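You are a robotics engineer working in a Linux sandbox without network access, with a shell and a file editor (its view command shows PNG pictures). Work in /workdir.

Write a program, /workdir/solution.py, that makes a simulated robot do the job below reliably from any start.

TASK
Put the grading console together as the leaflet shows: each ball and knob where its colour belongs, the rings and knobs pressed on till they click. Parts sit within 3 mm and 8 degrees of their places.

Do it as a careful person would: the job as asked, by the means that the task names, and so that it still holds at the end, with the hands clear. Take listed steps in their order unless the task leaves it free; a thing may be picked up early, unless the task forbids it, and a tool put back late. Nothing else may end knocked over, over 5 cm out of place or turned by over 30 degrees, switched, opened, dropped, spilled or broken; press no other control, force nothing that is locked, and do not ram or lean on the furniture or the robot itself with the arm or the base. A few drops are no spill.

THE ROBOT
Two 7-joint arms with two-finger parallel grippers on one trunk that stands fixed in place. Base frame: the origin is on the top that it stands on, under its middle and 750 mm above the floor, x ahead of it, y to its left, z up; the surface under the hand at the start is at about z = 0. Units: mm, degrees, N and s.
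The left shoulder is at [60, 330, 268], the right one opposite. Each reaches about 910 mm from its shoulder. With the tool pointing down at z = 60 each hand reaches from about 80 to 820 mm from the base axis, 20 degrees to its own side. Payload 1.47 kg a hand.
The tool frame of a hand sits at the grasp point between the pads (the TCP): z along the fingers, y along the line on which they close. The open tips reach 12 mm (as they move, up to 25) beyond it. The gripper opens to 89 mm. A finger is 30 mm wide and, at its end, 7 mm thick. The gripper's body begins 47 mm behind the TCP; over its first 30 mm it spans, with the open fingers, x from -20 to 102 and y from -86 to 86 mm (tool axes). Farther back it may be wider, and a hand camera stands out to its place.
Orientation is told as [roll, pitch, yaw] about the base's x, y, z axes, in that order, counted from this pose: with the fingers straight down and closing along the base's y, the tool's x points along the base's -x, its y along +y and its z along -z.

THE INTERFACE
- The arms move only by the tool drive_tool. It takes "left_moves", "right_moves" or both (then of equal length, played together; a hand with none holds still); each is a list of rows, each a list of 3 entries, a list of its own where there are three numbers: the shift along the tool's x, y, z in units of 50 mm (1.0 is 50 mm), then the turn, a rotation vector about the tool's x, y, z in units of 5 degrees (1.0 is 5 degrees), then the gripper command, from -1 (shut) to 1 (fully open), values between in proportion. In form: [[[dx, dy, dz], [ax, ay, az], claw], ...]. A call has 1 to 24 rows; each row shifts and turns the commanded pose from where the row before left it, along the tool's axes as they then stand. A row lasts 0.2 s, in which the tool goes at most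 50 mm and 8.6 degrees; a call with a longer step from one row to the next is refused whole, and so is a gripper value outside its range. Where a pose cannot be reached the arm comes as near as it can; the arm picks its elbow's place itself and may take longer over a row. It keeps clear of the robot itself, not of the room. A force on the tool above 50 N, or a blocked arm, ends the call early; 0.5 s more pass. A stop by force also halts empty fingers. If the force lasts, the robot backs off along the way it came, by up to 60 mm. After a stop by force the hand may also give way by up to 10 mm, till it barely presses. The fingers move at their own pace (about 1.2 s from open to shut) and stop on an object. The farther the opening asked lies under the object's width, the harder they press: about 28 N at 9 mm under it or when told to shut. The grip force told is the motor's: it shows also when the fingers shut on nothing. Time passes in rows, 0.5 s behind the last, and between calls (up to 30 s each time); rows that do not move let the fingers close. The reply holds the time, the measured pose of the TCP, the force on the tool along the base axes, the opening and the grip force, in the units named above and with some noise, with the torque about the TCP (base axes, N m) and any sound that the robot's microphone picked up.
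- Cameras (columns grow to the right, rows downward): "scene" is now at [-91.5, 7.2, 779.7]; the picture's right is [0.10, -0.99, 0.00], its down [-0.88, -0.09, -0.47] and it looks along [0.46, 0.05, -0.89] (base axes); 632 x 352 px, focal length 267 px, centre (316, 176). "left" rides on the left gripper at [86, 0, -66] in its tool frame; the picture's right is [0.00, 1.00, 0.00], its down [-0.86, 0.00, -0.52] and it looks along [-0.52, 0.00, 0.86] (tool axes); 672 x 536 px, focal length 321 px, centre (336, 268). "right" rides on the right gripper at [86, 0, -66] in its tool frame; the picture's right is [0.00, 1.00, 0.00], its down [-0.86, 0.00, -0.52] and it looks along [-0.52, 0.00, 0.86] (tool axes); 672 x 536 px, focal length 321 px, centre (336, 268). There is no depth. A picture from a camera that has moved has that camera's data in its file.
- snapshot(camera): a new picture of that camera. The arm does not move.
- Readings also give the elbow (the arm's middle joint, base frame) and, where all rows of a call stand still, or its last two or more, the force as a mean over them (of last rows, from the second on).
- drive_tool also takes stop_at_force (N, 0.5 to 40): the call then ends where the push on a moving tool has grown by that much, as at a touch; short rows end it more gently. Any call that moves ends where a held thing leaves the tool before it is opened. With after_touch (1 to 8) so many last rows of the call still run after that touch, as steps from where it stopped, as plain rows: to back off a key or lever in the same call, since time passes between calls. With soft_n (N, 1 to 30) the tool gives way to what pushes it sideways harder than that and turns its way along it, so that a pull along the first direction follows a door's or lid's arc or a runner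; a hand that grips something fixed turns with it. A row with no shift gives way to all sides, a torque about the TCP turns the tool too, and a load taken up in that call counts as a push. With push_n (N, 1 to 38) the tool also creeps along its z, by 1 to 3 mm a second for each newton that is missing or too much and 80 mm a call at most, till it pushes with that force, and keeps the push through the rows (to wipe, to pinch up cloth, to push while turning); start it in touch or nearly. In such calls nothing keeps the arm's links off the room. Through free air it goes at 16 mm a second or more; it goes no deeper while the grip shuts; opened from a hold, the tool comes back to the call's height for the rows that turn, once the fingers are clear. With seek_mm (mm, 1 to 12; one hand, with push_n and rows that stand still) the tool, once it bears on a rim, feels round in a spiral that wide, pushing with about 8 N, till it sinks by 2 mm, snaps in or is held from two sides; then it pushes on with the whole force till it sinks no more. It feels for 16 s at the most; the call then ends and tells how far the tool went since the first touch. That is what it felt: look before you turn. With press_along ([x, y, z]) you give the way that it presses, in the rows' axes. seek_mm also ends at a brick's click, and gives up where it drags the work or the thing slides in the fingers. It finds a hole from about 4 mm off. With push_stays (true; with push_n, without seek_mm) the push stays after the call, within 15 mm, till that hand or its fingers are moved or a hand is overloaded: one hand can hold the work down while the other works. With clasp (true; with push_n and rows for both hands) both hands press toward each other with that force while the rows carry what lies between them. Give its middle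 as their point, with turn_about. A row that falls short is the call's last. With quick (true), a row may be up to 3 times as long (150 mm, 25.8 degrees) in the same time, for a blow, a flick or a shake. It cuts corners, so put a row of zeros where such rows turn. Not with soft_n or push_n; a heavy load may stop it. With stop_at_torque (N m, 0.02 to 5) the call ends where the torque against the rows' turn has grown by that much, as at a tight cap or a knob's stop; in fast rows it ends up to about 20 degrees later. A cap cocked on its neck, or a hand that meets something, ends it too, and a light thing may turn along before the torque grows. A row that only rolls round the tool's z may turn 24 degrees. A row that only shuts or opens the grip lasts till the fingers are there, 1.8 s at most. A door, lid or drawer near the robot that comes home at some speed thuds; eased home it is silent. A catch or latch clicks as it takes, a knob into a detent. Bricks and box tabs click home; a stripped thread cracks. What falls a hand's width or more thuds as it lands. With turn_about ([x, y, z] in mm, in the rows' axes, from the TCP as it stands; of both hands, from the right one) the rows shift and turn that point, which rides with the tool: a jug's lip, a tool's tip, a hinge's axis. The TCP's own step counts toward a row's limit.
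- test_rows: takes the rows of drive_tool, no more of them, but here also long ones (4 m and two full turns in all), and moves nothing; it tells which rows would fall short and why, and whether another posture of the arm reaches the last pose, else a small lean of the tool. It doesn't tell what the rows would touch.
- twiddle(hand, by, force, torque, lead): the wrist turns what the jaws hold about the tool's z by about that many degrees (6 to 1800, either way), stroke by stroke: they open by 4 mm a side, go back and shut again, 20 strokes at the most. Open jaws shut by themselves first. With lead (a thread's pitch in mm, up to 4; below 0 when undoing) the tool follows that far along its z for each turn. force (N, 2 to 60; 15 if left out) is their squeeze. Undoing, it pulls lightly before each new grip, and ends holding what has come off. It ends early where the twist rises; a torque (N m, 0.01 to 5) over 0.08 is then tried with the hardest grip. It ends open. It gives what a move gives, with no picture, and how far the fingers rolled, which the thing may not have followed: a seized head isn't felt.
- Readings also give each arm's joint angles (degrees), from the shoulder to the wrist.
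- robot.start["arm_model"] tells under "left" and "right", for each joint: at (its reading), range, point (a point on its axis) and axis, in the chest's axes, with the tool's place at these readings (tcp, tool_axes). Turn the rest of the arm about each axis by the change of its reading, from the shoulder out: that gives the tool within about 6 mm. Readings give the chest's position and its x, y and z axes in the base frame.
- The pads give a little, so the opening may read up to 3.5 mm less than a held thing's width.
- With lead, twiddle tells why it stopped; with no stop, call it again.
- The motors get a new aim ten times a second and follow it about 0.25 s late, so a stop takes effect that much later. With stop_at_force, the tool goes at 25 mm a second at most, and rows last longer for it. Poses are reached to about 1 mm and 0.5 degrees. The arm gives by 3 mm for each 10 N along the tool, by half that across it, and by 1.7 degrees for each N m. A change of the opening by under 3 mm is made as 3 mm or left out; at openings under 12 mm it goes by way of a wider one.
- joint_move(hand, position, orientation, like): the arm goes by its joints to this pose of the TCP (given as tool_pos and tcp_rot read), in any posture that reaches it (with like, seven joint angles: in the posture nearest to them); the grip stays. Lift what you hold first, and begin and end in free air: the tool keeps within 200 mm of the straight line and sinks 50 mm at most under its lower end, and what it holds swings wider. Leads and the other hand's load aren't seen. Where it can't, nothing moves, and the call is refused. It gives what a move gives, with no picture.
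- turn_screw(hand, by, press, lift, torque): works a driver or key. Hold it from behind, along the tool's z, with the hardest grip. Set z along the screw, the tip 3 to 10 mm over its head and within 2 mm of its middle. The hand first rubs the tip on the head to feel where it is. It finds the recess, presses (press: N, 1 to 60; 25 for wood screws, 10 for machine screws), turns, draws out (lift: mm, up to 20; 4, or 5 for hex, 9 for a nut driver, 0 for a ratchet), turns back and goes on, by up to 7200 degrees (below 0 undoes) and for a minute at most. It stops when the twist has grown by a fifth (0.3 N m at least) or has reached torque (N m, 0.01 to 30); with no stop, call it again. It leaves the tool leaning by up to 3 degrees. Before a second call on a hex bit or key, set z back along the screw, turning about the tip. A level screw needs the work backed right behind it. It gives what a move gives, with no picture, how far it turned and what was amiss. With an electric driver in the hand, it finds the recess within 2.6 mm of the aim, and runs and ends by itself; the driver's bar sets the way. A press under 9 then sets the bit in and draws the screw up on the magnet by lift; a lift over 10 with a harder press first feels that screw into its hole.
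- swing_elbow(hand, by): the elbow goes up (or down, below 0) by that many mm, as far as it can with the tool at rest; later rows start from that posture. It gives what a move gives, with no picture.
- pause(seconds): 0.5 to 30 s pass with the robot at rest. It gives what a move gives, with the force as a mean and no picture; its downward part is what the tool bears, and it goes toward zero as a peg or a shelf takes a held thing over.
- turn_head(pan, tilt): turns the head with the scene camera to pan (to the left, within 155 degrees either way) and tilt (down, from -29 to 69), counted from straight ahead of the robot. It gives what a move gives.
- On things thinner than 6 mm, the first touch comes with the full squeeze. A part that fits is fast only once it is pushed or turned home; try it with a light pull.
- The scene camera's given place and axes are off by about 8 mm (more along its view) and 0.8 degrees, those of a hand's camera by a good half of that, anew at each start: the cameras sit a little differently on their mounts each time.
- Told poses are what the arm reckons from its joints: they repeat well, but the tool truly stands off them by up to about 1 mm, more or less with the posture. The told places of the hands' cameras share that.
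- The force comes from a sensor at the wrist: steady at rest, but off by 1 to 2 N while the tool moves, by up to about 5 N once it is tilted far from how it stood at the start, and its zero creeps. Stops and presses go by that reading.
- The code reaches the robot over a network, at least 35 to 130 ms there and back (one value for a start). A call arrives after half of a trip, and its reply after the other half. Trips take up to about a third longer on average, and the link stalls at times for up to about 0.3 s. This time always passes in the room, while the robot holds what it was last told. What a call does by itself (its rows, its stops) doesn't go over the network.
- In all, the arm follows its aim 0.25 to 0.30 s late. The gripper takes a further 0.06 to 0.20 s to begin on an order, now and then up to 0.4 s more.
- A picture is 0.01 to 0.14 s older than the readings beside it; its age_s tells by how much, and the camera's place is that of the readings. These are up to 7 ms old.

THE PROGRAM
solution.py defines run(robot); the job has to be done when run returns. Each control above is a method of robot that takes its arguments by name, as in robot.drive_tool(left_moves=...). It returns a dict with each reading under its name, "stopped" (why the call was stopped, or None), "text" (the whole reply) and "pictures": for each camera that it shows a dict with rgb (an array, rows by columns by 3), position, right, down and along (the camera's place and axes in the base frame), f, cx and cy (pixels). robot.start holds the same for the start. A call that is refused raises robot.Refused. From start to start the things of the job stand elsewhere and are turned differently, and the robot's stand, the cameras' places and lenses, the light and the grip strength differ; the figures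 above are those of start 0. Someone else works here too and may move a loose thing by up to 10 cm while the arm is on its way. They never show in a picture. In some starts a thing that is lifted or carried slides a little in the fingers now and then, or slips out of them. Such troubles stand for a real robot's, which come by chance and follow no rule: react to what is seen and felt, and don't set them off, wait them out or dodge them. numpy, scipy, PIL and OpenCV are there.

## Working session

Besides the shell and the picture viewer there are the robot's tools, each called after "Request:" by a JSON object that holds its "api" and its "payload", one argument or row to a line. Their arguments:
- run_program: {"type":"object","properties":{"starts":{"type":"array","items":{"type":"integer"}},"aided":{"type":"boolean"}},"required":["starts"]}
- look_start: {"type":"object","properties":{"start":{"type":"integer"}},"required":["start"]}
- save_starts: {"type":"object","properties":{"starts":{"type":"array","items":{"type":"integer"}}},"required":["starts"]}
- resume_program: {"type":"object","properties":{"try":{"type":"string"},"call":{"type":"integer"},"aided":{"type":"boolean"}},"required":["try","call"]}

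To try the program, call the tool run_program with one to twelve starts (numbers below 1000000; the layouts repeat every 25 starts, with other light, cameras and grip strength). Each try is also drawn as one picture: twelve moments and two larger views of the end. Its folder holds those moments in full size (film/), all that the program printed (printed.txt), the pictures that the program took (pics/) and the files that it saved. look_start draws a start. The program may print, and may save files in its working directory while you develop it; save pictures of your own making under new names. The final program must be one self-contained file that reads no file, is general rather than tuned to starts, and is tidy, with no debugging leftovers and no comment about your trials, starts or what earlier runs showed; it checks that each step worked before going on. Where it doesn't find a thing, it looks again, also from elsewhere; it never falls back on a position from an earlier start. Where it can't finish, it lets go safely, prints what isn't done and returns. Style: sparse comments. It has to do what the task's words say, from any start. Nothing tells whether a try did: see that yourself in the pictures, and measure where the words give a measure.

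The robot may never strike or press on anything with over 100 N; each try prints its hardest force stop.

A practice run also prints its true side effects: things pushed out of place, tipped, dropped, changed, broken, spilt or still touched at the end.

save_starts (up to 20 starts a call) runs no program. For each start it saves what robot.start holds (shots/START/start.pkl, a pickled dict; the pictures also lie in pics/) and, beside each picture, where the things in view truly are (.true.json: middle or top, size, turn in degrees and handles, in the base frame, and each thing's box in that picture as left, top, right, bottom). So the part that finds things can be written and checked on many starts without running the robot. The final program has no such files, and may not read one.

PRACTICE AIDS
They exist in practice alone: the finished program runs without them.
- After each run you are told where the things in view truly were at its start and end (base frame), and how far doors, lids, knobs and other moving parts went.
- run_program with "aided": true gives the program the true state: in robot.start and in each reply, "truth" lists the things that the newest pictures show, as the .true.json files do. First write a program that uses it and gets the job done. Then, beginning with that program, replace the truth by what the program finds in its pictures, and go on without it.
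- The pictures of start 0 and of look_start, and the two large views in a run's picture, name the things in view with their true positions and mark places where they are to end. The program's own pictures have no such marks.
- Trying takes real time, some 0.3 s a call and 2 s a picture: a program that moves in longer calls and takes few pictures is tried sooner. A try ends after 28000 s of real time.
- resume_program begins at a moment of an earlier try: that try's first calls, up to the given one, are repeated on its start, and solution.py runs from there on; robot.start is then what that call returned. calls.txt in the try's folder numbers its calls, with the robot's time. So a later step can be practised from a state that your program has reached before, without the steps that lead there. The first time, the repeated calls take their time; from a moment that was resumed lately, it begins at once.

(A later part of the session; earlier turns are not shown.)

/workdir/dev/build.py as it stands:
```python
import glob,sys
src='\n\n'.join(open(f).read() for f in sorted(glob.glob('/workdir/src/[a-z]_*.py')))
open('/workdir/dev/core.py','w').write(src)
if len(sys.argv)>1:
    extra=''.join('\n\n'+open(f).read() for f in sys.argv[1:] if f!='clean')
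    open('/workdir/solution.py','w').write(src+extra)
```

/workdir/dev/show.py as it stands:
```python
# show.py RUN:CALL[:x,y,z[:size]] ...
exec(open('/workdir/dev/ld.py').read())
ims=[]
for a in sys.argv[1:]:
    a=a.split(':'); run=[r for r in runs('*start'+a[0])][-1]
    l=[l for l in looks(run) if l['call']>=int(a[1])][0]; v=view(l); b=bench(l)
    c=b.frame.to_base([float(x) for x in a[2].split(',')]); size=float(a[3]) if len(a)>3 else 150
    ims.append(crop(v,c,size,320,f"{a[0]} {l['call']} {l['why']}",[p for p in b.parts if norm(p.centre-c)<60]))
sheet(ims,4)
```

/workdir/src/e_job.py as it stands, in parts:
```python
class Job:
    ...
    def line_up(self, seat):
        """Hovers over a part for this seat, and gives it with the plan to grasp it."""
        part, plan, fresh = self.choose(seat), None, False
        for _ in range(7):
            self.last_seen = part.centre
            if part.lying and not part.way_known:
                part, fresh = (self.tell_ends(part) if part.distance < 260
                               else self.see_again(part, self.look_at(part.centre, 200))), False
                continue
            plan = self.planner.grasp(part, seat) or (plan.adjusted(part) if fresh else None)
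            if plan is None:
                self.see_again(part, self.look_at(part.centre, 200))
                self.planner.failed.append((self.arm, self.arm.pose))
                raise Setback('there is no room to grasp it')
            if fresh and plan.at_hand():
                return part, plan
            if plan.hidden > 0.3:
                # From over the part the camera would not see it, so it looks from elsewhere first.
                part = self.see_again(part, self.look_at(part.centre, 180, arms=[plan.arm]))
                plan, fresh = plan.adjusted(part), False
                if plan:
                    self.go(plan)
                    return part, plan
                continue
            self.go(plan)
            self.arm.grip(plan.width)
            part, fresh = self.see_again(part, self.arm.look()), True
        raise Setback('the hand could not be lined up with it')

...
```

```bash
cd /workdir; sed -i 's/plan.hidden > 0.3/plan.hidden > 0.4/' src/e_job.py; python3 dev/build.py; (NOISE=1 python3 dev/mock.py 0 2 4 6 8 10 12 14 16 18 20 22 24 > /tmp/m1.txt 2>&1 &  NOISE=1 python3 dev/mock.py 1 3 5 7 9 11 13 15 17 19 21 23 > /tmp/m2.txt 2>&1; wait); cat /tmp/m1.txt /tmp/m2.txt | cut -c1-100
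```

```text
0 done 11 jm 47 pics 50 T 337 cpu 48 blub:l0 greb:l3 orab:l1 silr:r3 silr:r13[x4 z20 s0 w74 j-55] si
2 done 11 jm 63 pics 62 T 386 cpu 23 blub:l0 greb:l0 orab:l1 silr:r1 silr:r3 silr:r13[x11 z20 s-30 w
4 done 11 jm 46 pics 52 T 324 cpu 36 blub:r0 greb:r0 orab:r1 silr:r3 silr:r3 silr:r13[x-13 z20 s15 w
6 done 11 jm 60 pics 59 T 371 cpu 41 blub:l0 greb:l6 orab:l6 silr:l6 silr:r1 silr:r17[x13 z21 s-30 w
8 done 11 jm 43 pics 47 T 297 cpu 13 blub:r1 greb:r0 orab:r0 silr:r3 silr:r3 silr:r5 redk:r0 grek:r1
10 done 11 jm 45 pics 47 T 317 cpu 21 blub:l0 greb:l6 orab:l0 silr:r2 silr:r3 silr:r17[x-13 z21 s30 
blue knob at y = 0 on the console: there is no clear way for the arm
12 done 11 jm 49 pics 52 T 339 cpu 32 blub:l6 greb:l0 orab:l0 silr:l3 silr:l8 silr:l9 redk:l5 grek:l
14 done 11 jm 45 pics 47 T 318 cpu 15 blub:l0 greb:l0 orab:l12[x8 z21 s-0 w56 j0] silr:l4 silr:r3 si
16 done 11 jm 49 pics 50 T 346 cpu 34 blub:l9 greb:l0 orab:l2 silr:r0 silr:r7 silr:r33[x11 z20 s-30 
18 done 11 jm 62 pics 63 T 395 cpu 35 blub:l0 greb:l1 orab:l4 silr:r1 silr:r3 silr:r13[x-13 z20 s15 
orange ball at y = -108 on the console: it is nowhere to be seen
orange ball at y = -108 on the console: it is nowhere to be seen
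orange ball at y = -108 on the console: it is nowhere to be seen
20 done 9 jm 167 pics 144 T 584 cpu 32 blub:l0 greb:l0 silr:l3 silr:l3 redk:l7 grek:l0 bluk:l2 yelk:
22 done 11 jm 56 pics 53 T 368 cpu 35 blub:l0 greb:l0 orab:l0 silr:l3 silr:r3 silr:r13[x-13 z20 s15 
24 done 11 jm 69 pics 69 T 403 cpu 22 blub:l3 greb:l0 orab:l1 silr:r0 silr:r3 silr:r3 redk:r1 grek:l
1 done 11 jm 59 pics 58 T 377 cpu 44 blub:l0 greb:l6 orab:l1 silr:r3 silr:r3 silr:r17[x-13 z21 s30 w
3 done 11 jm 45 pics 47 T 319 cpu 30 blub:l0 greb:l7 orab:l0 silr:r2 silr:r3 silr:r13[x-13 z20 s15 w
5 done 11 jm 53 pics 53 T 342 cpu 18 blub:r1 greb:l0 orab:l7 silr:l4 silr:r3 silr:r3 redk:r1 grek:l9
7 done 11 jm 52 pics 52 T 344 cpu 31 blub:l0 greb:l0 orab:l7 silr:r3 silr:r3 silr:r15[x8 z20 s-15 w7
9 done 11 jm 46 pics 47 T 311 cpu 17 blub:l12[x-8 z21 s-0 w56 j0] greb:l0 orab:l7 silr:l5 silr:r5 si
11 done 11 jm 52 pics 52 T 335 cpu 23 blub:l0 greb:l6 orab:l1 silr:r1 silr:r6 silr:r17[x-13 z21 s30 
13 done 11 jm 58 pics 58 T 371 cpu 22 blub:l0 greb:l0 orab:l6 silr:l5 silr:r0 silr:r13[x11 z20 s-30 
15 done 11 jm 45 pics 47 T 322 cpu 29 blub:l6 greb:l0 orab:l1 silr:r1 silr:r3 silr:r7 redk:r3 grek:l
17 done 11 jm 50 pics 50 T 346 cpu 25 blub:r2 greb:l0 orab:r2 silr:r3 silr:r3 silr:r15[x8 z20 s-15 w
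   unreachable line right [ 146. -121.   29.] 30
   unreachable line right [ 146. -121.   29.] 30
19 done 11 jm 45 pics 47 T 319 cpu 20 blub:r3 greb:r2 orab:l7 silr:r1 silr:r13[x11 z20 s-30 w74 j0] 
blue ball at y = 108 on the console: it is nowhere to be seen
green knob at y = 64 on the console: it is nowhere to be seen
blue ball at y = 108 on the console: it is nowhere to be seen
green knob at y = 64 on the console: it is nowhere to be seen
blue ball at y = 108 on the console: it is nowhere to be seen
green knob at y = 64 on the console: it is nowhere to be seen
21 done 8 jm 260 pics 212 T 717 cpu 36 greb:l0 orab:l0 silr:l4 silr:r1 redk:l0 bluk:r7 yelk:r1 whik:
23 done 11 jm 43 pics 47 T 308 cpu 34 blub:r3 greb:l0 orab:l4 silr:r3 silr:r7 silr:r13[x-13 z20 s15 
```

```bash
cd /workdir; python3 dev/build.py dev/drop.py
```

```text
(no output)
```

Request:
{"api": "run_program", "payload": {
  "starts": [403,408,410,414,417,419,421,423],
  "aided": true
}}

```text
start 403: the program ran to its end; ended at 1267 s after 761 calls; force stops 0; side effects: none; picture: runs/014_start403/film.png
truly, at the start (base frame, mm): blue trackball middle [363.0, 291.0, 31.0], turned -103.0 degrees; grey trackball middle [202.0, 411.0, 31.0], turned -59.0 degrees; orange trackball middle [312.0, 409.0, 31.0], turned -65.0 degrees; trackball ring middle [131.0, -162.0, 6.0], turned -139.0 degrees; trackball ring middle [414.0, -283.0, 12.0], turned 22.0 degrees; trackball ring middle [464.0, -188.0, 17.0], turned 120.0 degrees; red encoder knob middle [242.0, 143.0, 21.0], turned -28.0 degrees; green encoder knob middle [506.0, 378.0, 21.0], turned 20.0 degrees; blue encoder knob middle [340.0, -257.0, 21.0], turned -114.0 degrees; yellow encoder knob middle [129.0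, -37.0, 10.0], turned 138.0 degrees; white encoder knob middle [177.0, -34.0, 10.0], turned -63.0 degrees; grading console leaflet middle [616.0, 80.0, 144.0], turned -90.0 degrees; grading console body middle [360.0, 80.0, 36.0], turned -90.0 degrees; grading console kit board middle [455.0, 80.0, 8.0], turned -90.0 degrees
truly, at the end (base frame, mm): blue trackball middle [330.0, 188.0, 45.0], turned -88.0 degrees; grey trackball middle [330.0, 80.0, 45.0], turned 85.0 degrees; orange trackball middle [330.0, -28.0, 45.0], turned -124.0 degrees; trackball ring middle [330.0, -28.0, 53.0], turned -179.0 degrees; trackball ring middle [330.0, 80.0, 53.0], turned -68.0 degrees; trackball ring middle [330.0, 188.0, 53.0], turned 60.0 degrees; red encoder knob middle [403.0, 208.0, 60.0], turned -72.0 degrees; green encoder knob middle [414.0, 460.0, 11.0], turned -67.0 degrees; blue encoder knob middle [403.0, 80.0, 60.0], turned 25.0 degrees; yellow encoder knob middle [403.0, 16.0, 60.0], turned 164.0 degrees; white encoder knob middle [403.0, -48.0, 60.0], turned 117.0 degrees; grading console body middle [360.0, 80.0, 36.0], turned -90.0 degrees; grading console kit board middle [455.0, 80.0, 8.0], turned -90.0 degrees; grading console leaflet middle [616.0, 80.0, 144.0], turned -90.0 degrees
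[86] silver ring at y = 108 on the console: it slipped out of the fingers
[138] silver ring at y = -108 on the console: it slipped out of the fingers
[170] red knob at y = 128 on the console: it slipped out of the fingers
[203] green knob at y = 64 on the console: it slipped out of the fingers
[508] blue knob at y = 0 on the console: it slipped out of the fingers
[562] yellow knob at y = -64 on the console: it slipped out of the fingers
ABORTED
calls 761 looks 189 seeks 1 real 3124 cpu 229

start 408: the program ran to its end; ended at 654 s after 372 calls; force stops 0; side effects: none; picture: runs/014_start408/film.png
truly, at the start (base frame, mm): blue trackball middle [317.0, 120.0, 31.0], turned -52.0 degrees; grey trackball middle [293.0, 10.0, 31.0], turned -31.0 degrees; orange trackball middle [93.0, -68.0, 31.0], turned 15.0 degrees; trackball ring middle [505.0, -470.0, 17.0], turned 138.0 degrees; trackball ring middle [701.0, -371.0, 17.0], turned -131.0 degrees; trackball ring middle [576.0, -553.0, 6.0], turned -169.0 degrees; red encoder knob middle [476.0, -80.0, 21.0], turned -95.0 degrees; green encoder knob middle [131.0, -114.0, 21.0], turned -75.0 degrees; blue encoder knob middle [466.0, -517.0, 10.0], turned -132.0 degrees; yellow encoder knob middle [438.0, -414.0, 21.0], turned -90.0 degrees; white encoder knob middle [424.0, -462.0, 10.0], turned 83.0 degrees; grading console leaflet middle [591.0, -3.0, 144.0], turned -45.0 degrees; grading console kit board middle [477.0, -117.0, 8.0], turned -45.0 degrees; grading console body middle [410.0, -184.0, 36.0], turned -45.0 degrees
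truly, at the end (base frame, mm): blue trackball middle [312.0, -128.0, 45.0], turned -8.0 degrees; grey trackball middle [389.0, -205.0, 45.0], turned -36.0 degrees; orange trackball middle [465.0, -281.0, 45.0], turned -98.0 degrees; trackball ring middle [313.0, -129.0, 53.0], turned -176.0 degrees; trackball ring middle [389.0, -205.0, 53.0], turned -157.0 degrees; trackball ring middle [465.0, -281.0, 53.0], turned 89.0 degrees; red encoder knob middle [350.0, -63.0, 60.0], turned 69.0 degrees; green encoder knob middle [395.0, -108.0, 60.0], turned 153.0 degrees; blue encoder knob middle [441.0, -153.0, 60.0], turned 155.0 degrees; yellow encoder knob middle [486.0, -199.0, 60.0], turned -61.0 degrees; white encoder knob middle [531.0, -244.0, 60.0], turned 83.0 degrees
[88] silver ring at y = 108 on the console: it slipped out of the fingers
[119] silver ring at y = 0 on the console: it slipped out of the fingers
[151] silver ring at y = -108 on the console: it slipped out of the fingers
[180] red knob at y = 128 on the console: the fingers did not close on it
[191] red knob at y = 128 on the console: it slipped out of the fingers
[225] green knob at y = 64 on the console: it slipped out of the fingers
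[294] blue knob at y = 0 on the console: it slipped out of the fingers
[326] yellow knob at y = -64 on the console: it slipped out of the fingers
[372] The console is put together.
calls 372 looks 71 seeks 0 real 1659 cpu 117

start 410: the program ran to its end; ended at 1141 s after 630 calls; force stops 0; side effects: none; picture: runs/014_start410/film.png
truly, at the start (base frame, mm): blue trackball middle [279.0, 243.0, 31.0], turned 78.0 degrees; grey trackball middle [274.0, 355.0, 31.0], turned 9.0 degrees; orange trackball middle [436.0, 337.0, 31.0], turned -63.0 degrees; trackball ring middle [54.0, -201.0, 6.0], turned -13.0 degrees; trackball ring middle [377.0, -325.0, 13.0], turned -38.0 degrees; trackball ring middle [394.0, -235.0, 17.0], turned -90.0 degrees; red encoder knob middle [126.0, -8.0, 10.0], turned 50.0 degrees; green encoder knob middle [173.0, 211.0, 21.0], turned -2.0 degrees; blue encoder knob middle [182.0, -146.0, 21.0], turned -143.0 degrees; yellow encoder knob middle [404.0, -170.0, 21.0], turned -18.0 degrees; white encoder knob middle [325.0, -186.0, 21.0], turned 1.0 degrees; grading console leaflet middle [566.0, 30.0, 144.0], turned -90.0 degrees; grading console body middle [310.0, 30.0, 36.0], turned -90.0 degrees; grading console kit board middle [405.0, 30.0, 8.0], turned -90.0 degrees
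truly, at the end (base frame, mm): blue trackball middle [280.0, 138.0, 45.0], turned -161.0 degrees; grey trackball middle [280.0, 30.0, 45.0], turned -35.0 degrees; orange trackball middle [280.0, -78.0, 45.0], turned -123.0 degrees; trackball ring middle [280.0, -78.0, 53.0], turned 93.0 degrees; trackball ring middle [280.0, 30.0, 53.0], turned 29.0 degrees; trackball ring middle [280.0, 138.0, 53.0], turned -105.0 degrees; red encoder knob middle [353.0, 158.0, 60.0], turned 145.0 degrees; green encoder knob middle [62.0, 5.0, 11.0], turned 28.0 degrees; blue encoder knob middle [353.0, 30.0, 60.0], turned -17.0 degrees; yellow encoder knob middle [353.0, -34.0, 60.0], turned -5.0 degrees; white encoder knob middle [353.0, -98.0, 60.0], turned -50.0 degrees
[88] silver ring at y = 108 on the console: it slipped out of the fingers
[114] silver ring at y = 0 on the console: it is not where it was
[123] silver ring at y = 0 on the console: it slipped out of the fingers
[157] silver ring at y = -108 on the console: it slipped out of the fingers
[240] red knob at y = 128 on the console: it slipped out of the fingers
[272] green knob at y = 64 on the console: it slipped out of the fingers
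[352] green knob at y = 64 on the console: it is nowhere to be seen
[362] blue knob at y = 0 on the console: it slipped out of the fingers
[415] yellow knob at y = -64 on the console: it slipped out of the fingers
[446] white knob at y = -128 on the console: it slipped out of the fingers
[549] green knob at y = 64 on the console: it is nowhere to be seen
[626] green knob at y = 64 on the console: it is nowhere to be seen
[627] Not done: green knob at y = 64 on the console
calls 627 looks 182 seeks 0 real 2797 cpu 250

start 414: the program ran to its end; ended at 610 s after 343 calls; force stops 0; side effects: none; picture: runs/014_start414/film.png
truly, at the start (base frame, mm): blue trackball middle [317.0, 275.0, 31.0], turned 72.0 degrees; grey trackball middle [451.0, 309.0, 31.0], turned -120.0 degrees; orange trackball middle [166.0, 309.0, 31.0], turned -137.0 degrees; trackball ring middle [280.0, -227.0, 17.0], turned -26.0 degrees; trackball ring middle [207.0, -324.0, 13.0], turned 41.0 degrees; trackball ring middle [127.0, -64.0, 12.0], turned 101.0 degrees; red encoder knob middle [131.0, -171.0, 10.0], turned 122.0 degrees; green encoder knob middle [442.0, 60.0, 21.0], turned 13.0 degrees; blue encoder knob middle [317.0, -292.0, 21.0], turned 10.0 degrees; yellow encoder knob middle [121.0, 58.0, 10.0], turned -4.0 degrees; white encoder knob middle [182.0, 122.0, 21.0], turned 167.0 degrees; grading console leaflet middle [566.0, 30.0, 144.0], turned -90.0 degrees; grading console body middle [310.0, 30.0, 36.0], turned -90.0 degrees; grading console kit board middle [405.0, 30.0, 8.0], turned -90.0 degrees
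truly, at the end (base frame, mm): blue trackball middle [280.0, 138.0, 45.0], turned -129.0 degrees; grey trackball middle [280.0, 30.0, 45.0], turned -170.0 degrees; orange trackball middle [280.0, -78.0, 45.0], turned 50.0 degrees; trackball ring middle [280.0, 30.0, 53.0], turned -116.0 degrees; trackball ring middle [280.0, -78.0, 53.0], turned -93.0 degrees; trackball ring middle [280.0, 138.0, 53.0], turned -82.0 degrees; red encoder knob middle [353.0, 158.0, 60.0], turned 118.0 degrees; green encoder knob middle [353.0, 94.0, 60.0], turned 21.0 degrees; blue encoder knob middle [353.0, 30.0, 60.0], turned 54.0 degrees; yellow encoder knob middle [353.0, -34.0, 60.0], turned 11.0 degrees; white encoder knob middle [353.0, -98.0, 60.0], turned 25.0 degrees
[67] orange ball at y = -108 on the console: the hand met something on its way down
[72] orange ball at y = -108 on the console: the hand met something on its way down
[98] silver ring at y = 108 on the console: it slipped out of the fingers
[171] red knob at y = 128 on the console: it slipped out of the fingers
[224] green knob at y = 64 on the console: it slipped out of the fingers
[296] white knob at y = -128 on the console: it slipped out of the fingers
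[343] The console is put together.
calls 343 looks 68 seeks 0 real 1503 cpu 106

start 417: the program ran to its end; ended at 1422 s after 761 calls; force stops 0; side effects: none; picture: runs/014_start417/film.png
truly, at the start (base frame, mm): blue trackball middle [319.0, 189.0, 31.0], turned -2.0 degrees; grey trackball middle [454.0, 291.0, 31.0], turned 178.0 degrees; orange trackball middle [197.0, 160.0, 31.0], turned -166.0 degrees; trackball ring middle [227.0, -296.0, 17.0], turned -122.0 degrees; trackball ring middle [170.0, -122.0, 11.0], turned 162.0 degrees; trackball ring middle [368.0, -337.0, 17.0], turned 73.0 degrees; red encoder knob middle [230.0, -372.0, 10.0], turned -4.0 degrees; green encoder knob middle [313.0, 254.0, 21.0], turned -85.0 degrees; blue encoder knob middle [161.0, -223.0, 10.0], turned 168.0 degrees; yellow encoder knob middle [238.0, -100.0, 21.0], turned 42.0 degrees; white encoder knob middle [179.0, 8.0, 10.0], turned -64.0 degrees; grading console body middle [360.0, -20.0, 36.0], turned -90.0 degrees; grading console kit board middle [455.0, -20.0, 8.0], turned -90.0 degrees; grading console leaflet middle [616.0, -20.0, 144.0], turned -90.0 degrees
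truly, at the end (base frame, mm): blue trackball middle [330.0, 88.0, 45.0], turned -116.0 degrees; grey trackball middle [330.0, -20.0, 45.0], turned -112.0 degrees; orange trackball middle [330.0, -128.0, 45.0], turned -165.0 degrees; trackball ring middle [330.0, -20.0, 53.0], turned 28.0 degrees; trackball ring middle [234.0, -83.0, 28.0], turned 147.0 degrees; trackball ring middle [330.0, -128.0, 53.0], turned -107.0 degrees; red encoder knob middle [403.0, 108.0, 60.0], turned 85.0 degrees; green encoder knob middle [403.0, 44.0, 60.0], turned -108.0 degrees; blue encoder knob middle [403.0, -20.0, 60.0], turned -106.0 degrees; yellow encoder knob middle [238.0, -100.0, 21.0], turned 42.0 degrees; white encoder knob middle [179.0, 8.0, 10.0], turned -64.0 degrees; grading console body middle [360.0, -20.0, 36.0], turned -90.0 degrees
[105] silver ring at y = 108 on the console: it slipped out of the fingers
[153] silver ring at y = 0 on the console: it slipped out of the fingers
[200] silver ring at y = -108 on the console: it slipped out of the fingers
[254] green knob at y = 64 on the console: it slipped out of the fingers
[287] blue knob at y = 0 on the console: it slipped out of the fingers
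[374] yellow knob at y = -64 on the console: it is not where it was
[397] yellow knob at y = -64 on the console: it is not where it was
[458] yellow knob at y = -64 on the console: it is not where it was
[517] yellow knob at y = -64 on the console: it is not where it was
[577] yellow knob at y = -64 on the console: it is not where it was
[635] yellow knob at y = -64 on the console: it is not where it was
[693] yellow knob at y = -64 on the console: it is not where it was
[751] yellow knob at y = -64 on the console: it is not where it was
ABORTED
calls 761 looks 262 seeks 1 real 3496 cpu 341

start 419: the program ran to its end; ended at 706 s after 381 calls; force stops 0; side effects: none; picture: runs/014_start419/film.png
truly, at the start (base frame, mm): blue trackball middle [329.0, 189.0, 31.0], turned 14.0 degrees; grey trackball middle [259.0, 197.0, 31.0], turned -46.0 degrees; orange trackball middle [260.0, 308.0, 31.0], turned -124.0 degrees; trackball ring middle [210.0, -357.0, 15.0], turned -46.0 degrees; trackball ring middle [406.0, -369.0, 14.0], turned 145.0 degrees; trackball ring middle [126.0, -222.0, 6.0], turned -134.0 degrees; red encoder knob middle [132.0, 2.0, 10.0], turned -45.0 degrees; green encoder knob middle [488.0, 40.0, 21.0], turned 107.0 degrees; blue encoder knob middle [238.0, -216.0, 21.0], turned -69.0 degrees; yellow encoder knob middle [404.0, -230.0, 21.0], turned 1.0 degrees; white encoder knob middle [139.0, -124.0, 10.0], turned -103.0 degrees; grading console body middle [360.0, -20.0, 36.0], turned -90.0 degrees; grading console leaflet middle [616.0, -20.0, 144.0], turned -90.0 degrees; grading console kit board middle [455.0, -20.0, 8.0], turned -90.0 degrees
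truly, at the end (base frame, mm): blue trackball middle [330.0, 88.0, 45.0], turned -14.0 degrees; grey trackball middle [330.0, -20.0, 45.0], turned -76.0 degrees; orange trackball middle [330.0, -128.0, 45.0], turned 146.0 degrees; trackball ring middle [330.0, -128.0, 53.0], turned 114.0 degrees; trackball ring middle [330.0, 88.0, 53.0], turned 154.0 degrees; trackball ring middle [330.0, -20.0, 53.0], turned -44.0 degrees; red encoder knob middle [403.0, 108.0, 60.0], turned 124.0 degrees; green encoder knob middle [403.0, 44.0, 60.0], turned 52.0 degrees; blue encoder knob middle [403.0, -20.0, 60.0], turned 70.0 degrees; yellow encoder knob middle [403.0, -84.0, 60.0], turned 144.0 degrees; white encoder knob middle [403.0, -148.0, 60.0], turned -104.0 degrees
[85] silver ring at y = 108 on the console: it slipped out of the fingers
[117] silver ring at y = 0 on the console: it slipped out of the fingers
[165] red knob at y = 128 on the console: the fingers did not close on it
[176] red knob at y = 128 on the console: it slipped out of the fingers
[190] red knob at y = 128 on the console: it slipped out of the fingers
[222] green knob at y = 64 on the console: it slipped out of the fingers
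[324] yellow knob at y = -64 on the console: it slipped out of the fingers
[355] white knob at y = -128 on the console: it slipped out of the fingers
[380] The console is put together.
calls 380 looks 77 seeks 0 real 1799 cpu 121

start 421: the program ran to its end; ended at 1393 s after 764 calls; force stops 0; side effects: none; picture: runs/014_start421/film.png
truly, at the start (base frame, mm): blue trackball middle [212.0, 390.0, 31.0], turned -128.0 degrees; grey trackball middle [370.0, 505.0, 31.0], turned 135.0 degrees; orange trackball middle [464.0, 476.0, 31.0], turned -115.0 degrees; trackball ring middle [117.0, -21.0, 6.0], turned 47.0 degrees; trackball ring middle [270.0, -127.0, 17.0], turned 41.0 degrees; trackball ring middle [396.0, -169.0, 14.0], turned 174.0 degrees; red encoder knob middle [131.0, 97.0, 10.0], turned 153.0 degrees; blue encoder knob middle [244.0, 235.0, 21.0], turned -56.0 degrees; yellow encoder knob middle [229.0, 22.0, 21.0], turned 128.0 degrees; white encoder knob middle [471.0, 143.0, 21.0], turned 83.0 degrees; grading console leaflet middle [616.0, 180.0, 144.0], turned -90.0 degrees; grading console kit board middle [455.0, 180.0, 8.0], turned -90.0 degrees; grading console body middle [360.0, 180.0, 36.0], turned -90.0 degrees
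truly, at the end (base frame, mm): blue trackball middle [330.0, 288.0, 45.0], turned 45.0 degrees; grey trackball middle [330.0, 180.0, 45.0], turned 85.0 degrees; orange trackball middle [330.0, 72.0, 45.0], turned -168.0 degrees; trackball ring middle [330.0, 72.0, 53.0], turned 129.0 degrees; trackball ring middle [330.0, 288.0, 53.0], turned -13.0 degrees; trackball ring middle [330.0, 180.0, 53.0], turned 98.0 degrees; red encoder knob middle [403.0, 308.0, 60.0], turned 139.0 degrees; green encoder knob middle [403.0, 244.0, 60.0], turned 163.0 degrees; blue encoder knob middle [403.0, 180.0, 60.0], turned -54.0 degrees; yellow encoder knob middle [403.0, 116.0, 60.0], turned 173.0 degrees; white encoder knob middle [438.0, 104.0, 69.0], turned 81.0 degrees; grading console body middle [360.0, 180.0, 36.0], turned -90.0 degrees; grading console kit board middle [455.0, 180.0, 8.0], turned -90.0 degrees; grading console leaflet middle [616.0, 180.0, 144.0], turned -90.0 degrees
[87] silver ring at y = 108 on the console: it slipped out of the fingers
[119] silver ring at y = 0 on the console: it slipped out of the fingers
[151] silver ring at y = -108 on the console: it slipped out of the fingers
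[225] red knob at y = 128 on the console: it slipped out of the fingers
[257] green knob at y = 64 on the console: joint_move was refused: it found no way there; nothing moved
[280] blue knob at y = 0 on the console: it slipped out of the fingers
[332] white knob at y = -128 on the console: it slipped out of the fingers
[374] white knob at y = -128 on the console: it is not where it was
[384] white knob at y = -128 on the console: it is not where it was
[394] white knob at y = -128 on the console: it is not where it was
[414] white knob at y = -128 on the console: it is not where it was
[418] white knob at y = -128 on the console: it is not where it was
[496] white knob at y = -128 on the console: it is not where it was
[534] white knob at y = -128 on the console: it is not where it was
[545] white knob at y = -128 on the console: it is not where it was
[551] white knob at y = -128 on the console: it is not where it was
[599] white knob at y = -128 on the console: it is not where it was
[655] white knob at y = -128 on the console: it is not where it was
[732] white knob at y = -128 on the console: it is not where it was
[759] white knob at y = -128 on the console: it is not where it was
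ABORTED
calls 761 looks 268 seeks 1 real 3330 cpu 319

start 423: the program ran to its end; ended at 1244 s after 552 calls; force stops 0; side effects: none; picture: runs/014_start423/film.png
truly, at the start (base frame, mm): blue trackball middle [346.0, 190.0, 31.0], turned 42.0 degrees; grey trackball middle [435.0, 310.0, 31.0], turned 1.0 degrees; orange trackball middle [277.0, 294.0, 31.0], turned -179.0 degrees; trackball ring middle [364.0, -253.0, 17.0], turned 173.0 degrees; trackball ring middle [227.0, -380.0, 12.0], turned 88.0 degrees; trackball ring middle [58.0, -140.0, 6.0], turned 61.0 degrees; red encoder knob middle [181.0, -177.0, 10.0], turned 45.0 degrees; green encoder knob middle [223.0, 171.0, 21.0], turned 93.0 degrees; blue encoder knob middle [136.0, 25.0, 10.0], turned -34.0 degrees; yellow encoder knob middle [156.0, -110.0, 10.0], turned -95.0 degrees; white encoder knob middle [196.0, -43.0, 21.0], turned -89.0 degrees; grading console body middle [360.0, -20.0, 36.0], turned -90.0 degrees; grading console leaflet middle [616.0, -20.0, 144.0], turned -90.0 degrees; grading console kit board middle [455.0, -20.0, 8.0], turned -90.0 degrees
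truly, at the end (base frame, mm): blue trackball middle [330.0, 88.0, 45.0], turned -79.0 degrees; grey trackball middle [330.0, -20.0, 45.0], turned 63.0 degrees; orange trackball middle [330.0, -128.0, 45.0], turned 167.0 degrees; trackball ring middle [330.0, 88.0, 53.0], turned -143.0 degrees; trackball ring middle [330.0, -128.0, 53.0], turned -78.0 degrees; trackball ring middle [330.0, -20.0, 53.0], turned 3.0 degrees; red encoder knob middle [403.0, 108.0, 60.0], turned -132.0 degrees; green encoder knob middle [403.0, 44.0, 60.0], turned -159.0 degrees; blue encoder knob middle [403.0, -20.0, 60.0], turned -168.0 degrees; yellow encoder knob middle [403.0, -84.0, 60.0], turned -30.0 degrees; white encoder knob middle [403.0, -148.0, 60.0], turned -72.0 degrees
[106] silver ring at y = 0 on the console: the fingers did not close on it
[115] silver ring at y = 0 on the console: there is no clear way for the arm
[115] silver ring at y = 0 on the console: there is no clear way for the arm
[115] silver ring at y = 0 on the console: there is no clear way for the arm
[115] silver ring at y = 0 on the console: there is no clear way for the arm
[115] silver ring at y = 0 on the console: there is no clear way for the arm
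[115] silver ring at y = 0 on the console: there is no clear way for the arm
[115] silver ring at y = 0 on the console: there is no clear way for the arm
[115] silver ring at y = 0 on the console: there is no clear way for the arm
[115] silver ring at y = 0 on the console: there is no clear way for the arm
[115] silver ring at y = 0 on the console: there is no clear way for the arm
[165] silver ring at y = -108 on the console: there is no clear way for the arm
[165] silver ring at y = -108 on the console: there is no clear way for the arm
[174] silver ring at y = -108 on the console: it slipped out of the fingers
[240] silver ring at y = -108 on the console: there is no clear way for the arm
[289] red knob at y = 128 on the console: it slipped out of the fingers
[342] green knob at y = 64 on the console: it slipped out of the fingers
[414] blue knob at y = 0 on the console: it slipped out of the fingers
[446] yellow knob at y = -64 on the console: it slipped out of the fingers
[500] white knob at y = -128 on the console: it slipped out of the fingers
[528] silver ring at y = 0 on the console: it is not where it was
[528] silver ring at y = 0 on the console: there is no clear way for the arm
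[536] silver ring at y = 0 on the console: there is no clear way for the arm
[536] silver ring at y = 0 on the console: there is no clear way for the arm
[536] silver ring at y = 0 on the console: there is no clear way for the arm
[536] silver ring at y = 0 on the console: there is no clear way for the arm
[552] The console is put together.
calls 552 looks 139 seeks 1 real 3078 cpu 437
```

```bash
cd /workdir; grep -n '====\|!!' runs/014_start417/log.txt | head -14 | cut -c1-100; a=$(grep -n '==== silver ring at y = 108' runs/014_start417/log.txt | head -1 | cut -d: -f1); sed -n "$a,+175p" runs/014_start417/log.txt | grep -v '^ [0-9]* t' | sed 's/\[-\?0.0, -\?0.0, 1.0\]/UP/g; s/, /,/g' | sed 's/| [a-z]* \(knob\|ball\)[^|]*//g' | cut -c1-210
```

```text
55:==== blue ball at y = 108 on the console
79:==== grey ball at y = 0 on the console
130:==== orange ball at y = -108 on the console
155:==== silver ring at y = 108 on the console
168:!! silver ring at y = 108 on the console: it slipped out of the fingers
200:==== silver ring at y = 0 on the console
234:!! silver ring at y = 0 on the console: it slipped out of the fingers
265:==== silver ring at y = -108 on the console
301:!! silver ring at y = -108 on the console: it slipped out of the fingers
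333:==== red knob at y = 128 on the console
363:==== green knob at y = 64 on the console
378:!! green knob at y = 64 on the console: it slipped out of the fingers
411:==== blue knob at y = 0 on the console
426:!! blue knob at y = 0 on the console: it slipped out of the fingers
==== silver ring at y = 108 on the console
  PLAN line_up right cost 3.2 [366.4,-336.5,34.7] [-1.0,-22.0,0.0,159.0,-0.0,43.0,-136.0] 74.0 silver ring [0.0,0.0,18.2] [0.0,0.0,-1.0] s0.75
 99 LOOK line_up
    find_parts red knob [228.4,-372.3,9.5] UP s0.79 | silver ring [366.8,-336.2,16.5] UP s0.74 2.2s
  DROP at [-32.4,53.7,116.5]
!! silver ring at y = 108 on the console: it slipped out of the fingers
  PLAN look_at right cost 3.1 [338.2,22.9,247.7] [50.0,-5.0,0.0,119.0,3.0,66.0,-91.0] 0.0 
 108 LOOK find
    find_parts blue knob [159.6,-225.9,9.5] UP s0.81 | silver ring [168.1,-123.8,11.9] [-0.21,-0.01,0.98] s0.79 | silver ring [328.7,-21.0,52.5] UP s0.78 | silver ring [226.1,-298.6,16.5] UP s0.73 | silver ring
  PLAN line_up right cost 3.2 [328.7,-21.0,70.7] [49.0,-1.0,0.0,139.0,-0.0,43.0,-86.0] 74.0 silver ring [0.0,0.0,18.2] [0.0,0.0,-1.0] s0.78
 111 LOOK line_up
    find_parts yellow knob [236.8,-101.3,20.5] UP s0.77 | silver ring [328.3,-19.8,54.4] [0.03,-0.0,1.0] s0.77 
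  PLAN deliver right cost 3.5 [327.7,87.6,72.1] [57.0,13.0,0.0,120.0,0.0,47.0,-123.0] 69.0 silver ring [-0.1,0.0,18.3] [0.0,-0.0,-1.0] s0.77
 117 LOOK check_grip
    fit_held silver ring [-0.1,0.0,18.3] [0.0,-0.0,-1.0] s0.77 -> silver ring [-0.4,0.2,19.0] [0.01,-0.01,-1.0] s0.81 0.0s
    fit_console [0.86,0.06,0.58] 0.00 s0.89 0.0s
  PLAN secure right cost 0.2 [327.7,87.6,83.1] [57.0,12.0,0.0,120.0,0.0,48.0,-123.0] 44  ring [0.0,0.0,29.3] [-0.0,-0.0,-1.0] s0.00
 124 LOOK secure
    fit_seated [0.4,-0.1,0.3] silver ring [328.1,87.5,54.1] [0.02,-0.0,1.0] s0.74 0.0s
==== silver ring at y = 0 on the console
  PLAN line_up right cost 39.3 [320.9,85.7,75.2] [70.0,9.0,0.0,132.0,-65.0,44.0,-59.0] 74.0 silver ring [11.0,0.0,20.6] [0.67,-0.0,0.74] s0.65
 132 LOOK line_up
    find_parts  2.1s
  PLAN set_down right cost 28.4 [390.6,-316.7,40.2] [-18.0,31.0,0.0,109.0,26.0,103.0,-162.0] 72.0 silver ring [10.8,-0.0,20.8] [0.67,0.0,0.74] s0.39
 140 LOOK check_grip
    fit_held silver ring [10.8,-0.0,20.8] [0.67,0.0,0.74] s0.39 -> silver ring [8.5,-0.6,24.5] [-0.66,-0.01,-0.75] s0.74 0.7s
    find_parts red knob [229.5,-372.1,9.5] UP s0.80 | silver ring [226.3,-296.1,16.5] UP s0.74 | silver ring [167.6,-122.2,11.2] [-0.22,0.0,0.98] s0.71 
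  PLAN line_up right cost 5.7 [162.9,-122.6,29.3] [100.0,-52.0,-30.0,172.0,-42.0,61.0,-93.0] 74.0 silver ring [0.0,0.0,18.2] [0.0,0.0,-1.0] s0.73
 147 LOOK line_up
    find_parts blue knob [160.2,-224.0,9.5] UP s0.85 | silver ring [167.7,-123.1,11.3] [-0.2,0.03,0.98] s0.70 | silver ring [226.6,-296.9,16.5] UP s0.68 
  DROP at [-94.3,-44.4,122.1]
!! silver ring at y = 0 on the console: it slipped out of the fingers
  PLAN look_at right cost 3.0 [278.8,-65.6,211.7] [49.0,-22.0,0.0,141.0,3.0,63.0,-132.0] 0.0 
 156 LOOK find
    find_parts blue knob [159.7,-224.2,9.5] UP s0.84 | silver ring [226.1,-296.7,16.5] UP s0.75 | silver ring [388.2,-321.6,16.5] [0.0,0.0,-1.0] s0.60 | silver ring [233.4,-83.0,16.5] UP s0.53 3.8s
  PLAN line_up right cost 11.2 [224.4,-298.2,37.9] [16.0,-44.0,0.0,170.0,-4.0,69.0,-12.0] 74.0 silver ring [8.0,0.0,20.0] [-0.26,0.0,-0.97] s0.68
 159 LOOK line_up
    find_parts blue knob [157.5,-222.8,9.5] UP s0.85 | silver ring [224.7,-296.0,16.5] UP s0.76 
  PLAN deliver right cost 3.9 [330.3,-20.4,75.1] [52.0,-6.0,0.0,146.0,-23.0,32.0,-109.0] 69.0 silver ring [7.6,-0.0,20.0] [-0.26,0.0,-0.97] s0.76
 165 LOOK check_grip
    fit_held silver ring [7.6,-0.0,20.0] [-0.26,0.0,-0.97] s0.76 -> silver ring [9.2,-0.0,20.0] [-0.25,0.01,-0.97] s0.84 0.0s
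    fit_console [0.15,-0.16,0.49] 0.07 s0.86 0.0s
  PLAN secure right cost 3.0 [328.1,-20.4,83.1] [49.0,-3.0,0.0,138.0,-0.0,45.0,-131.0] 44  ring [0.0,0.0,29.3] [-0.0,-0.0,-1.0] s0.00
 171 LOOK secure
    fit_seated [-0.2,0.1,-0.2] silver ring [327.9,-20.3,53.6] [0.01,0.0,1.0] s0.75 0.0s
==== silver ring at y = -108 on the console
  PLAN line_up right cost 40.5 [393.0,-324.4,39.2] [-9.0,15.0,0.0,120.0,14.0,86.0,15.0] 74.0 silver ring [11.0,0.0,20.6] [0.67,-0.0,0.74] s0.60
 179 LOOK line_up
    find_parts red knob [227.5,-371.7,9.5] UP s0.73 | silver ring [387.3,-321.3,16.5] [0.0,0.0,-1.0] s0.72 
  PLAN set_down right cost 25.5 [385.2,-321.6,40.2] [-37.0,2.0,0.0,154.0,68.0,75.0,-156.0] 72.0 silver ring [11.0,-0.0,20.6] [0.67,0.0,0.75] s0.72
 185 LOOK check_grip
    fit_held silver ring [11.0,-0.0,20.6] [0.67,0.0,0.75] s0.72 -> silver ring [11.0,-0.7,20.3] [0.66,-0.0,0.75] s0.61 0.1s
    find_parts yellow knob [235.9,-99.5,20.5] UP s0.48 3.2s
  PLAN look_at right cost 3.0 [363.8,-352.7,201.7] [-16.0,-36.0,0.0,156.0,21.0,58.0,-86.0] 0.0 
 191 LOOK find
    find_parts blue knob [157.8,-222.7,9.5] UP s0.82 | silver ring [383.4,-325.5,16.5] UP s0.75 3.7s
  PLAN line_up right cost 3.0 [383.4,-325.5,34.7] [1.0,-18.0,0.0,156.0,-0.0,42.0,-59.0] 74.0 silver ring [0.0,0.0,18.2] [0.0,0.0,-1.0] s0.75
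 194 LOOK line_up
    find_parts silver ring [383.3,-326.2,16.5] UP s0.72 2.0s
  DROP at [18.2,-230.8,116.5]
!! silver ring at y = -108 on the console: it slipped out of the fingers
  PLAN look_at right cost 3.0 [366.1,-311.9,201.7] [-9.0,-32.0,0.0,152.0,21.0,61.0,-99.0] 0.0 
 203 LOOK find
    find_parts blue knob [157.9,-223.1,9.5] UP s0.83 | silver ring [384.8,-277.8,16.5] UP s0.74 3.1s
  PLAN line_up right cost 3.0 [384.8,-277.8,34.7] [9.0,-17.0,0.0,155.0,-0.0,42.0,-81.0] 74.0 silver ring [0.0,0.0,18.2] [0.0,0.0,-1.0] s0.74
 206 LOOK line_up
    find_parts silver ring [384.8,-278.5,16.5] UP s0.76 
  PLAN deliver right cost 5.5 [328.5,-128.7,72.6] [37.0,-15.0,0.0,153.0,-0.0,42.0,-53.0] 69.0 silver ring [0.3,-0.0,18.8] [-0.0,0.0,-1.0] s0.76
 212 LOOK check_grip
    fit_held silver ring [0.3,-0.0,18.8] [-0.0,0.0,-1.0] s0.76 -> silver ring [-0.0,-0.6,18.9] [-0.02,0.01,-1.0] s0.70 0.0s
    fit_console [0.0,0.0,0.0] 0.00 s0.00 0.0s
  PLAN secure right cost 4.2 [328.5,-128.4,83.1] [37.0,-17.0,0.0,153.0,-0.0,44.0,-38.0] 44  ring [0.0,0.0,29.3] [-0.0,-0.0,-1.0] s0.00
 219 LOOK secure
    fit_seated [0.1,0.6,0.3] silver ring [328.6,-127.8,54.1] [0.01,-0.02,1.0] s0.81 0.0s
```

```bash
cd /workdir; grep -A1 ' 108 LOOK' runs/014_start417/log.txt | tr '|' '\n' | grep ring; python3 dev/show.py 417:111:-30,108,55:130 417:108:-30,108,55:130 417:132:-30,108,55:130 417:156:-126,-63,25:130 410:352:-248,-25,10:300 421:384:78,-76,65:100 421:414:78,-76,65:100 421:374:78,-76,65:100; a=$(grep -n '==== green knob' runs/014_start403/log.txt | head -1 | cut -d: -f1); sed -n "$a,+130p" runs/014_start403/log.txt | grep -v '^ [0-9]* t' | sed 's/\[-\?0.0, -\?0.0, 1.0\]/UP/g; s/, /,/g' | sed 's/| \(red\|blue\|white\|yellow\) \(knob\|ball\)[^|]*//g' | cut -c1-180
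```

```text
 silver ring [168.1, -123.8, 11.9] [-0.21, -0.01, 0.98] s0.79 
 silver ring [328.7, -21.0, 52.5] [0.0, 0.0, 1.0] s0.78 
 silver ring [226.1, -298.6, 16.5] [0.0, 0.0, 1.0] s0.73 
 silver ring [326.5, 85.7, 52.5] [0.0, 0.0, -1.0] s0.65 4.9s
==== green knob at y = 64 on the console
  PLAN line_up left cost 3.0 [506.5,378.4,40.2] [-6.0,5.0,0.0,130.0,0.0,45.0,-156.0] 37.8 green knob [0.0,0.0,19.7] [0.0,0.0,-1.0] s0.79
 197 LOOK line_up
    find_parts green knob [506.6,378.6,20.5] UP s0.77 0.6s
    bore_contrast 0.010 0.0s
  DROP at [48.2,74.5,121.3]
!! green knob at y = 64 on the console: it slipped out of the fingers
  PLAN look_at left cost 3.0 [424.1,154.6,247.7] [25.0,-11.0,0.0,125.0,1.0,69.0,-155.0] 0.0 
 206 LOOK find
    find_parts green knob [409.8,176.2,57.9] [-0.98,0.22,0.0] s0.67 0.8s
  PLAN look_at left cost 3.0 [471.2,176.2,168.6] [18.0,11.0,0.0,111.0,6.0,75.0,-165.0] 0.0 
 208 LOOK line_up
    find_parts green knob [409.0,176.7,57.9] [-0.97,0.23,0.0] s0.66 0.8s
  PLAN look_at left cost 3.1 [356.1,189.2,180.9] [27.0,-46.0,0.0,174.0,-17.0,24.0,-153.0] 0.0 
 210 LOOK tell_ends
    bore_contrast 0.024 0.0s
  PLAN look_at left cost 5.4 [440.5,169.2,186.8] [21.0,8.0,0.0,113.0,3.0,79.0,7.0] 0.0 
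 212 LOOK tell_ends
    bore_contrast 0.199 0.0s
  PLAN line_up left cost 58.3 [409.1,176.9,81.7] [15.0,-8.0,0.0,145.0,28.0,46.0,71.0] 28.0 green knob [8.0,0.0,22.5] [-0.0,-1.0,-0.0] s0.66
 215 LOOK line_up
    find_parts green knob [409.9,176.2,57.9] [-0.98,0.21,0.0] s0.47 0.7s
  PLAN set_down left cost 37.5 [418.2,449.7,32.5] [-18.0,-8.0,0.0,145.0,0.0,44.0,94.0] 33.0 green knob [10.9,0.0,21.6] [-0.0,-1.0,-0.0] s0.48
 221 LOOK check_grip
    fit_held green knob [10.9,0.0,21.6] [-0.0,-1.0,-0.0] s0.48 -> green knob [11.2,0.4,22.1] [-0.0,-1.0,-0.0] s0.57 0.1s
    find_parts  0.4s
  PLAN look_at left cost 3.0 [425.2,400.6,190.7] [-1.0,-14.0,0.0,139.0,-21.0,60.0,110.0] 0.0 
 227 LOOK find
    find_parts green knob [414.2,460.3,10.9] [-0.92,-0.4,0.0] s0.66 0.6s
  PLAN look_at left cost 0.0 [424.9,399.9,121.6] [-2.0,-7.0,0.0,144.0,-24.0,48.0,115.0] 0.0 
 229 LOOK line_up
    find_parts green knob [414.0,460.6,10.9] [0.91,0.41,0.0] s0.67 0.5s
  PLAN look_at left cost 3.7 [463.5,483.0,133.9] [-22.0,23.0,0.0,102.0,1.0,85.0,2.0] 0.0 
 231 LOOK tell_ends
    bore_contrast 0.628 0.0s
  PLAN look_at left cost 6.3 [373.2,425.4,133.9] [-15.0,-34.0,0.0,173.0,-45.0,20.0,-111.0] 0.0 
 233 LOOK tell_ends
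    bore_contrast 0.003 0.0s
  PLAN line_up left cost 33.5 [414.0,460.6,27.6] [-20.0,-8.0,0.0,145.0,0.0,43.0,-86.0] 35.0 green knob [0.0,0.0,16.7] [0.0,1.0,0.0] s0.67
 236 LOOK line_up
    find_parts green knob [414.3,460.4,10.9] [0.91,0.41,0.0] s0.64 0.4s
  PLAN set_down left cost 32.1 [414.0,460.0,27.4] [-20.0,-8.0,0.0,145.0,1.0,43.0,-88.0] 33.0 green knob [0.1,-0.0,16.3] [-0.0,1.0,0.0] s0.63
 242 LOOK check_grip
    fit_held green knob [0.1,-0.0,16.3] [-0.0,1.0,0.0] s0.63 -> green knob [0.1,-0.0,16.3] [-0.0,1.0,0.0] s0.63 0.1s
    find_parts  0.3s
  PLAN look_at left cost 3.0 [383.6,513.0,190.7] [-39.0,-14.0,0.0,139.0,21.0,60.0,-110.0] 0.0 
 248 LOOK find
    find_parts green knob [414.2,460.3,10.9] [0.91,0.41,0.0] s0.68 0.5s
  PLAN look_at left cost 0.0 [383.5,513.5,121.6] [-38.0,-7.0,0.0,144.0,24.0,48.0,-115.0] 0.0 
 250 LOOK line_up
    find_parts green knob [414.2,460.2,10.9] [0.92,0.4,0.0] s0.68 0.4s
  PLAN look_at left cost 3.7 [464.0,482.0,133.9] [-21.0,23.0,0.0,102.0,1.0,85.0,2.0] 0.0 
 252 LOOK tell_ends
    bore_contrast 0.656 0.0s
  PLAN look_at left cost 6.3 [373.0,425.4,133.9] [-16.0,-34.0,0.0,173.0,-45.0,19.0,-112.0] 0.0 
 254 LOOK tell_ends
    bore_contrast 0.014 0.0s
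  PLAN line_up left cost 33.5 [414.2,460.2,27.6] [-20.0,-8.0,0.0,145.0,0.0,43.0,-87.0] 35.0 green knob [0.0,0.0,16.7] [0.0,1.0,0.0] s0.68
 257 LOOK line_up
    find_parts green knob [414.3,460.0,10.9] [0.91,0.42,0.0] s0.62 0.5s
  PLAN set_down left cost 31.6 [414.2,459.3,27.8] [-20.0,-8.0,0.0,145.0,0.0,43.0,-88.0] 33.0 green knob [-0.4,-0.0,16.9] [-0.0,1.0,-0.0] s0.58
 263 LOOK check_grip
    fit_held green knob [-0.4,-0.0,16.9] [-0.0,1.0,-0.0] s0.58 -> green knob [-0.4,-0.0,16.9] [-0.0,1.0,-0.0] s0.58 0.0s
    find_parts  0.2s
  PLAN look_at left cost 3.0 [384.3,513.5,190.7] [-39.0,-14.0,0.0,139.0,21.0,60.0,-110.0] 0.0 
 269 LOOK find
    find_parts green knob [415.1,461.0,10.9] [0.91,0.41,0.0] s0.67 0.6s
  PLAN look_at left cost 0.0 [384.4,514.1,121.6] [-38.0,-7.0,0.0,144.0,24.0,48.0,-115.0] 0.0 
 271 LOOK line_up
    find_parts green knob [415.1,460.6,10.9] [0.92,0.4,0.0] s0.70 0.5s
  PLAN look_at left cost 3.7 [464.9,482.4,133.9] [-21.0,23.0,0.0,101.0,1.0,85.0,2.0] 0.0 
 273 LOOK tell_ends
    bore_contrast 0.666 0.0s
  PLAN look_at left cost 6.3 [373.9,425.9,133.9] [-16.0,-34.0,0.0,173.0,-45.0,19.0,-112.0] 0.0 
```

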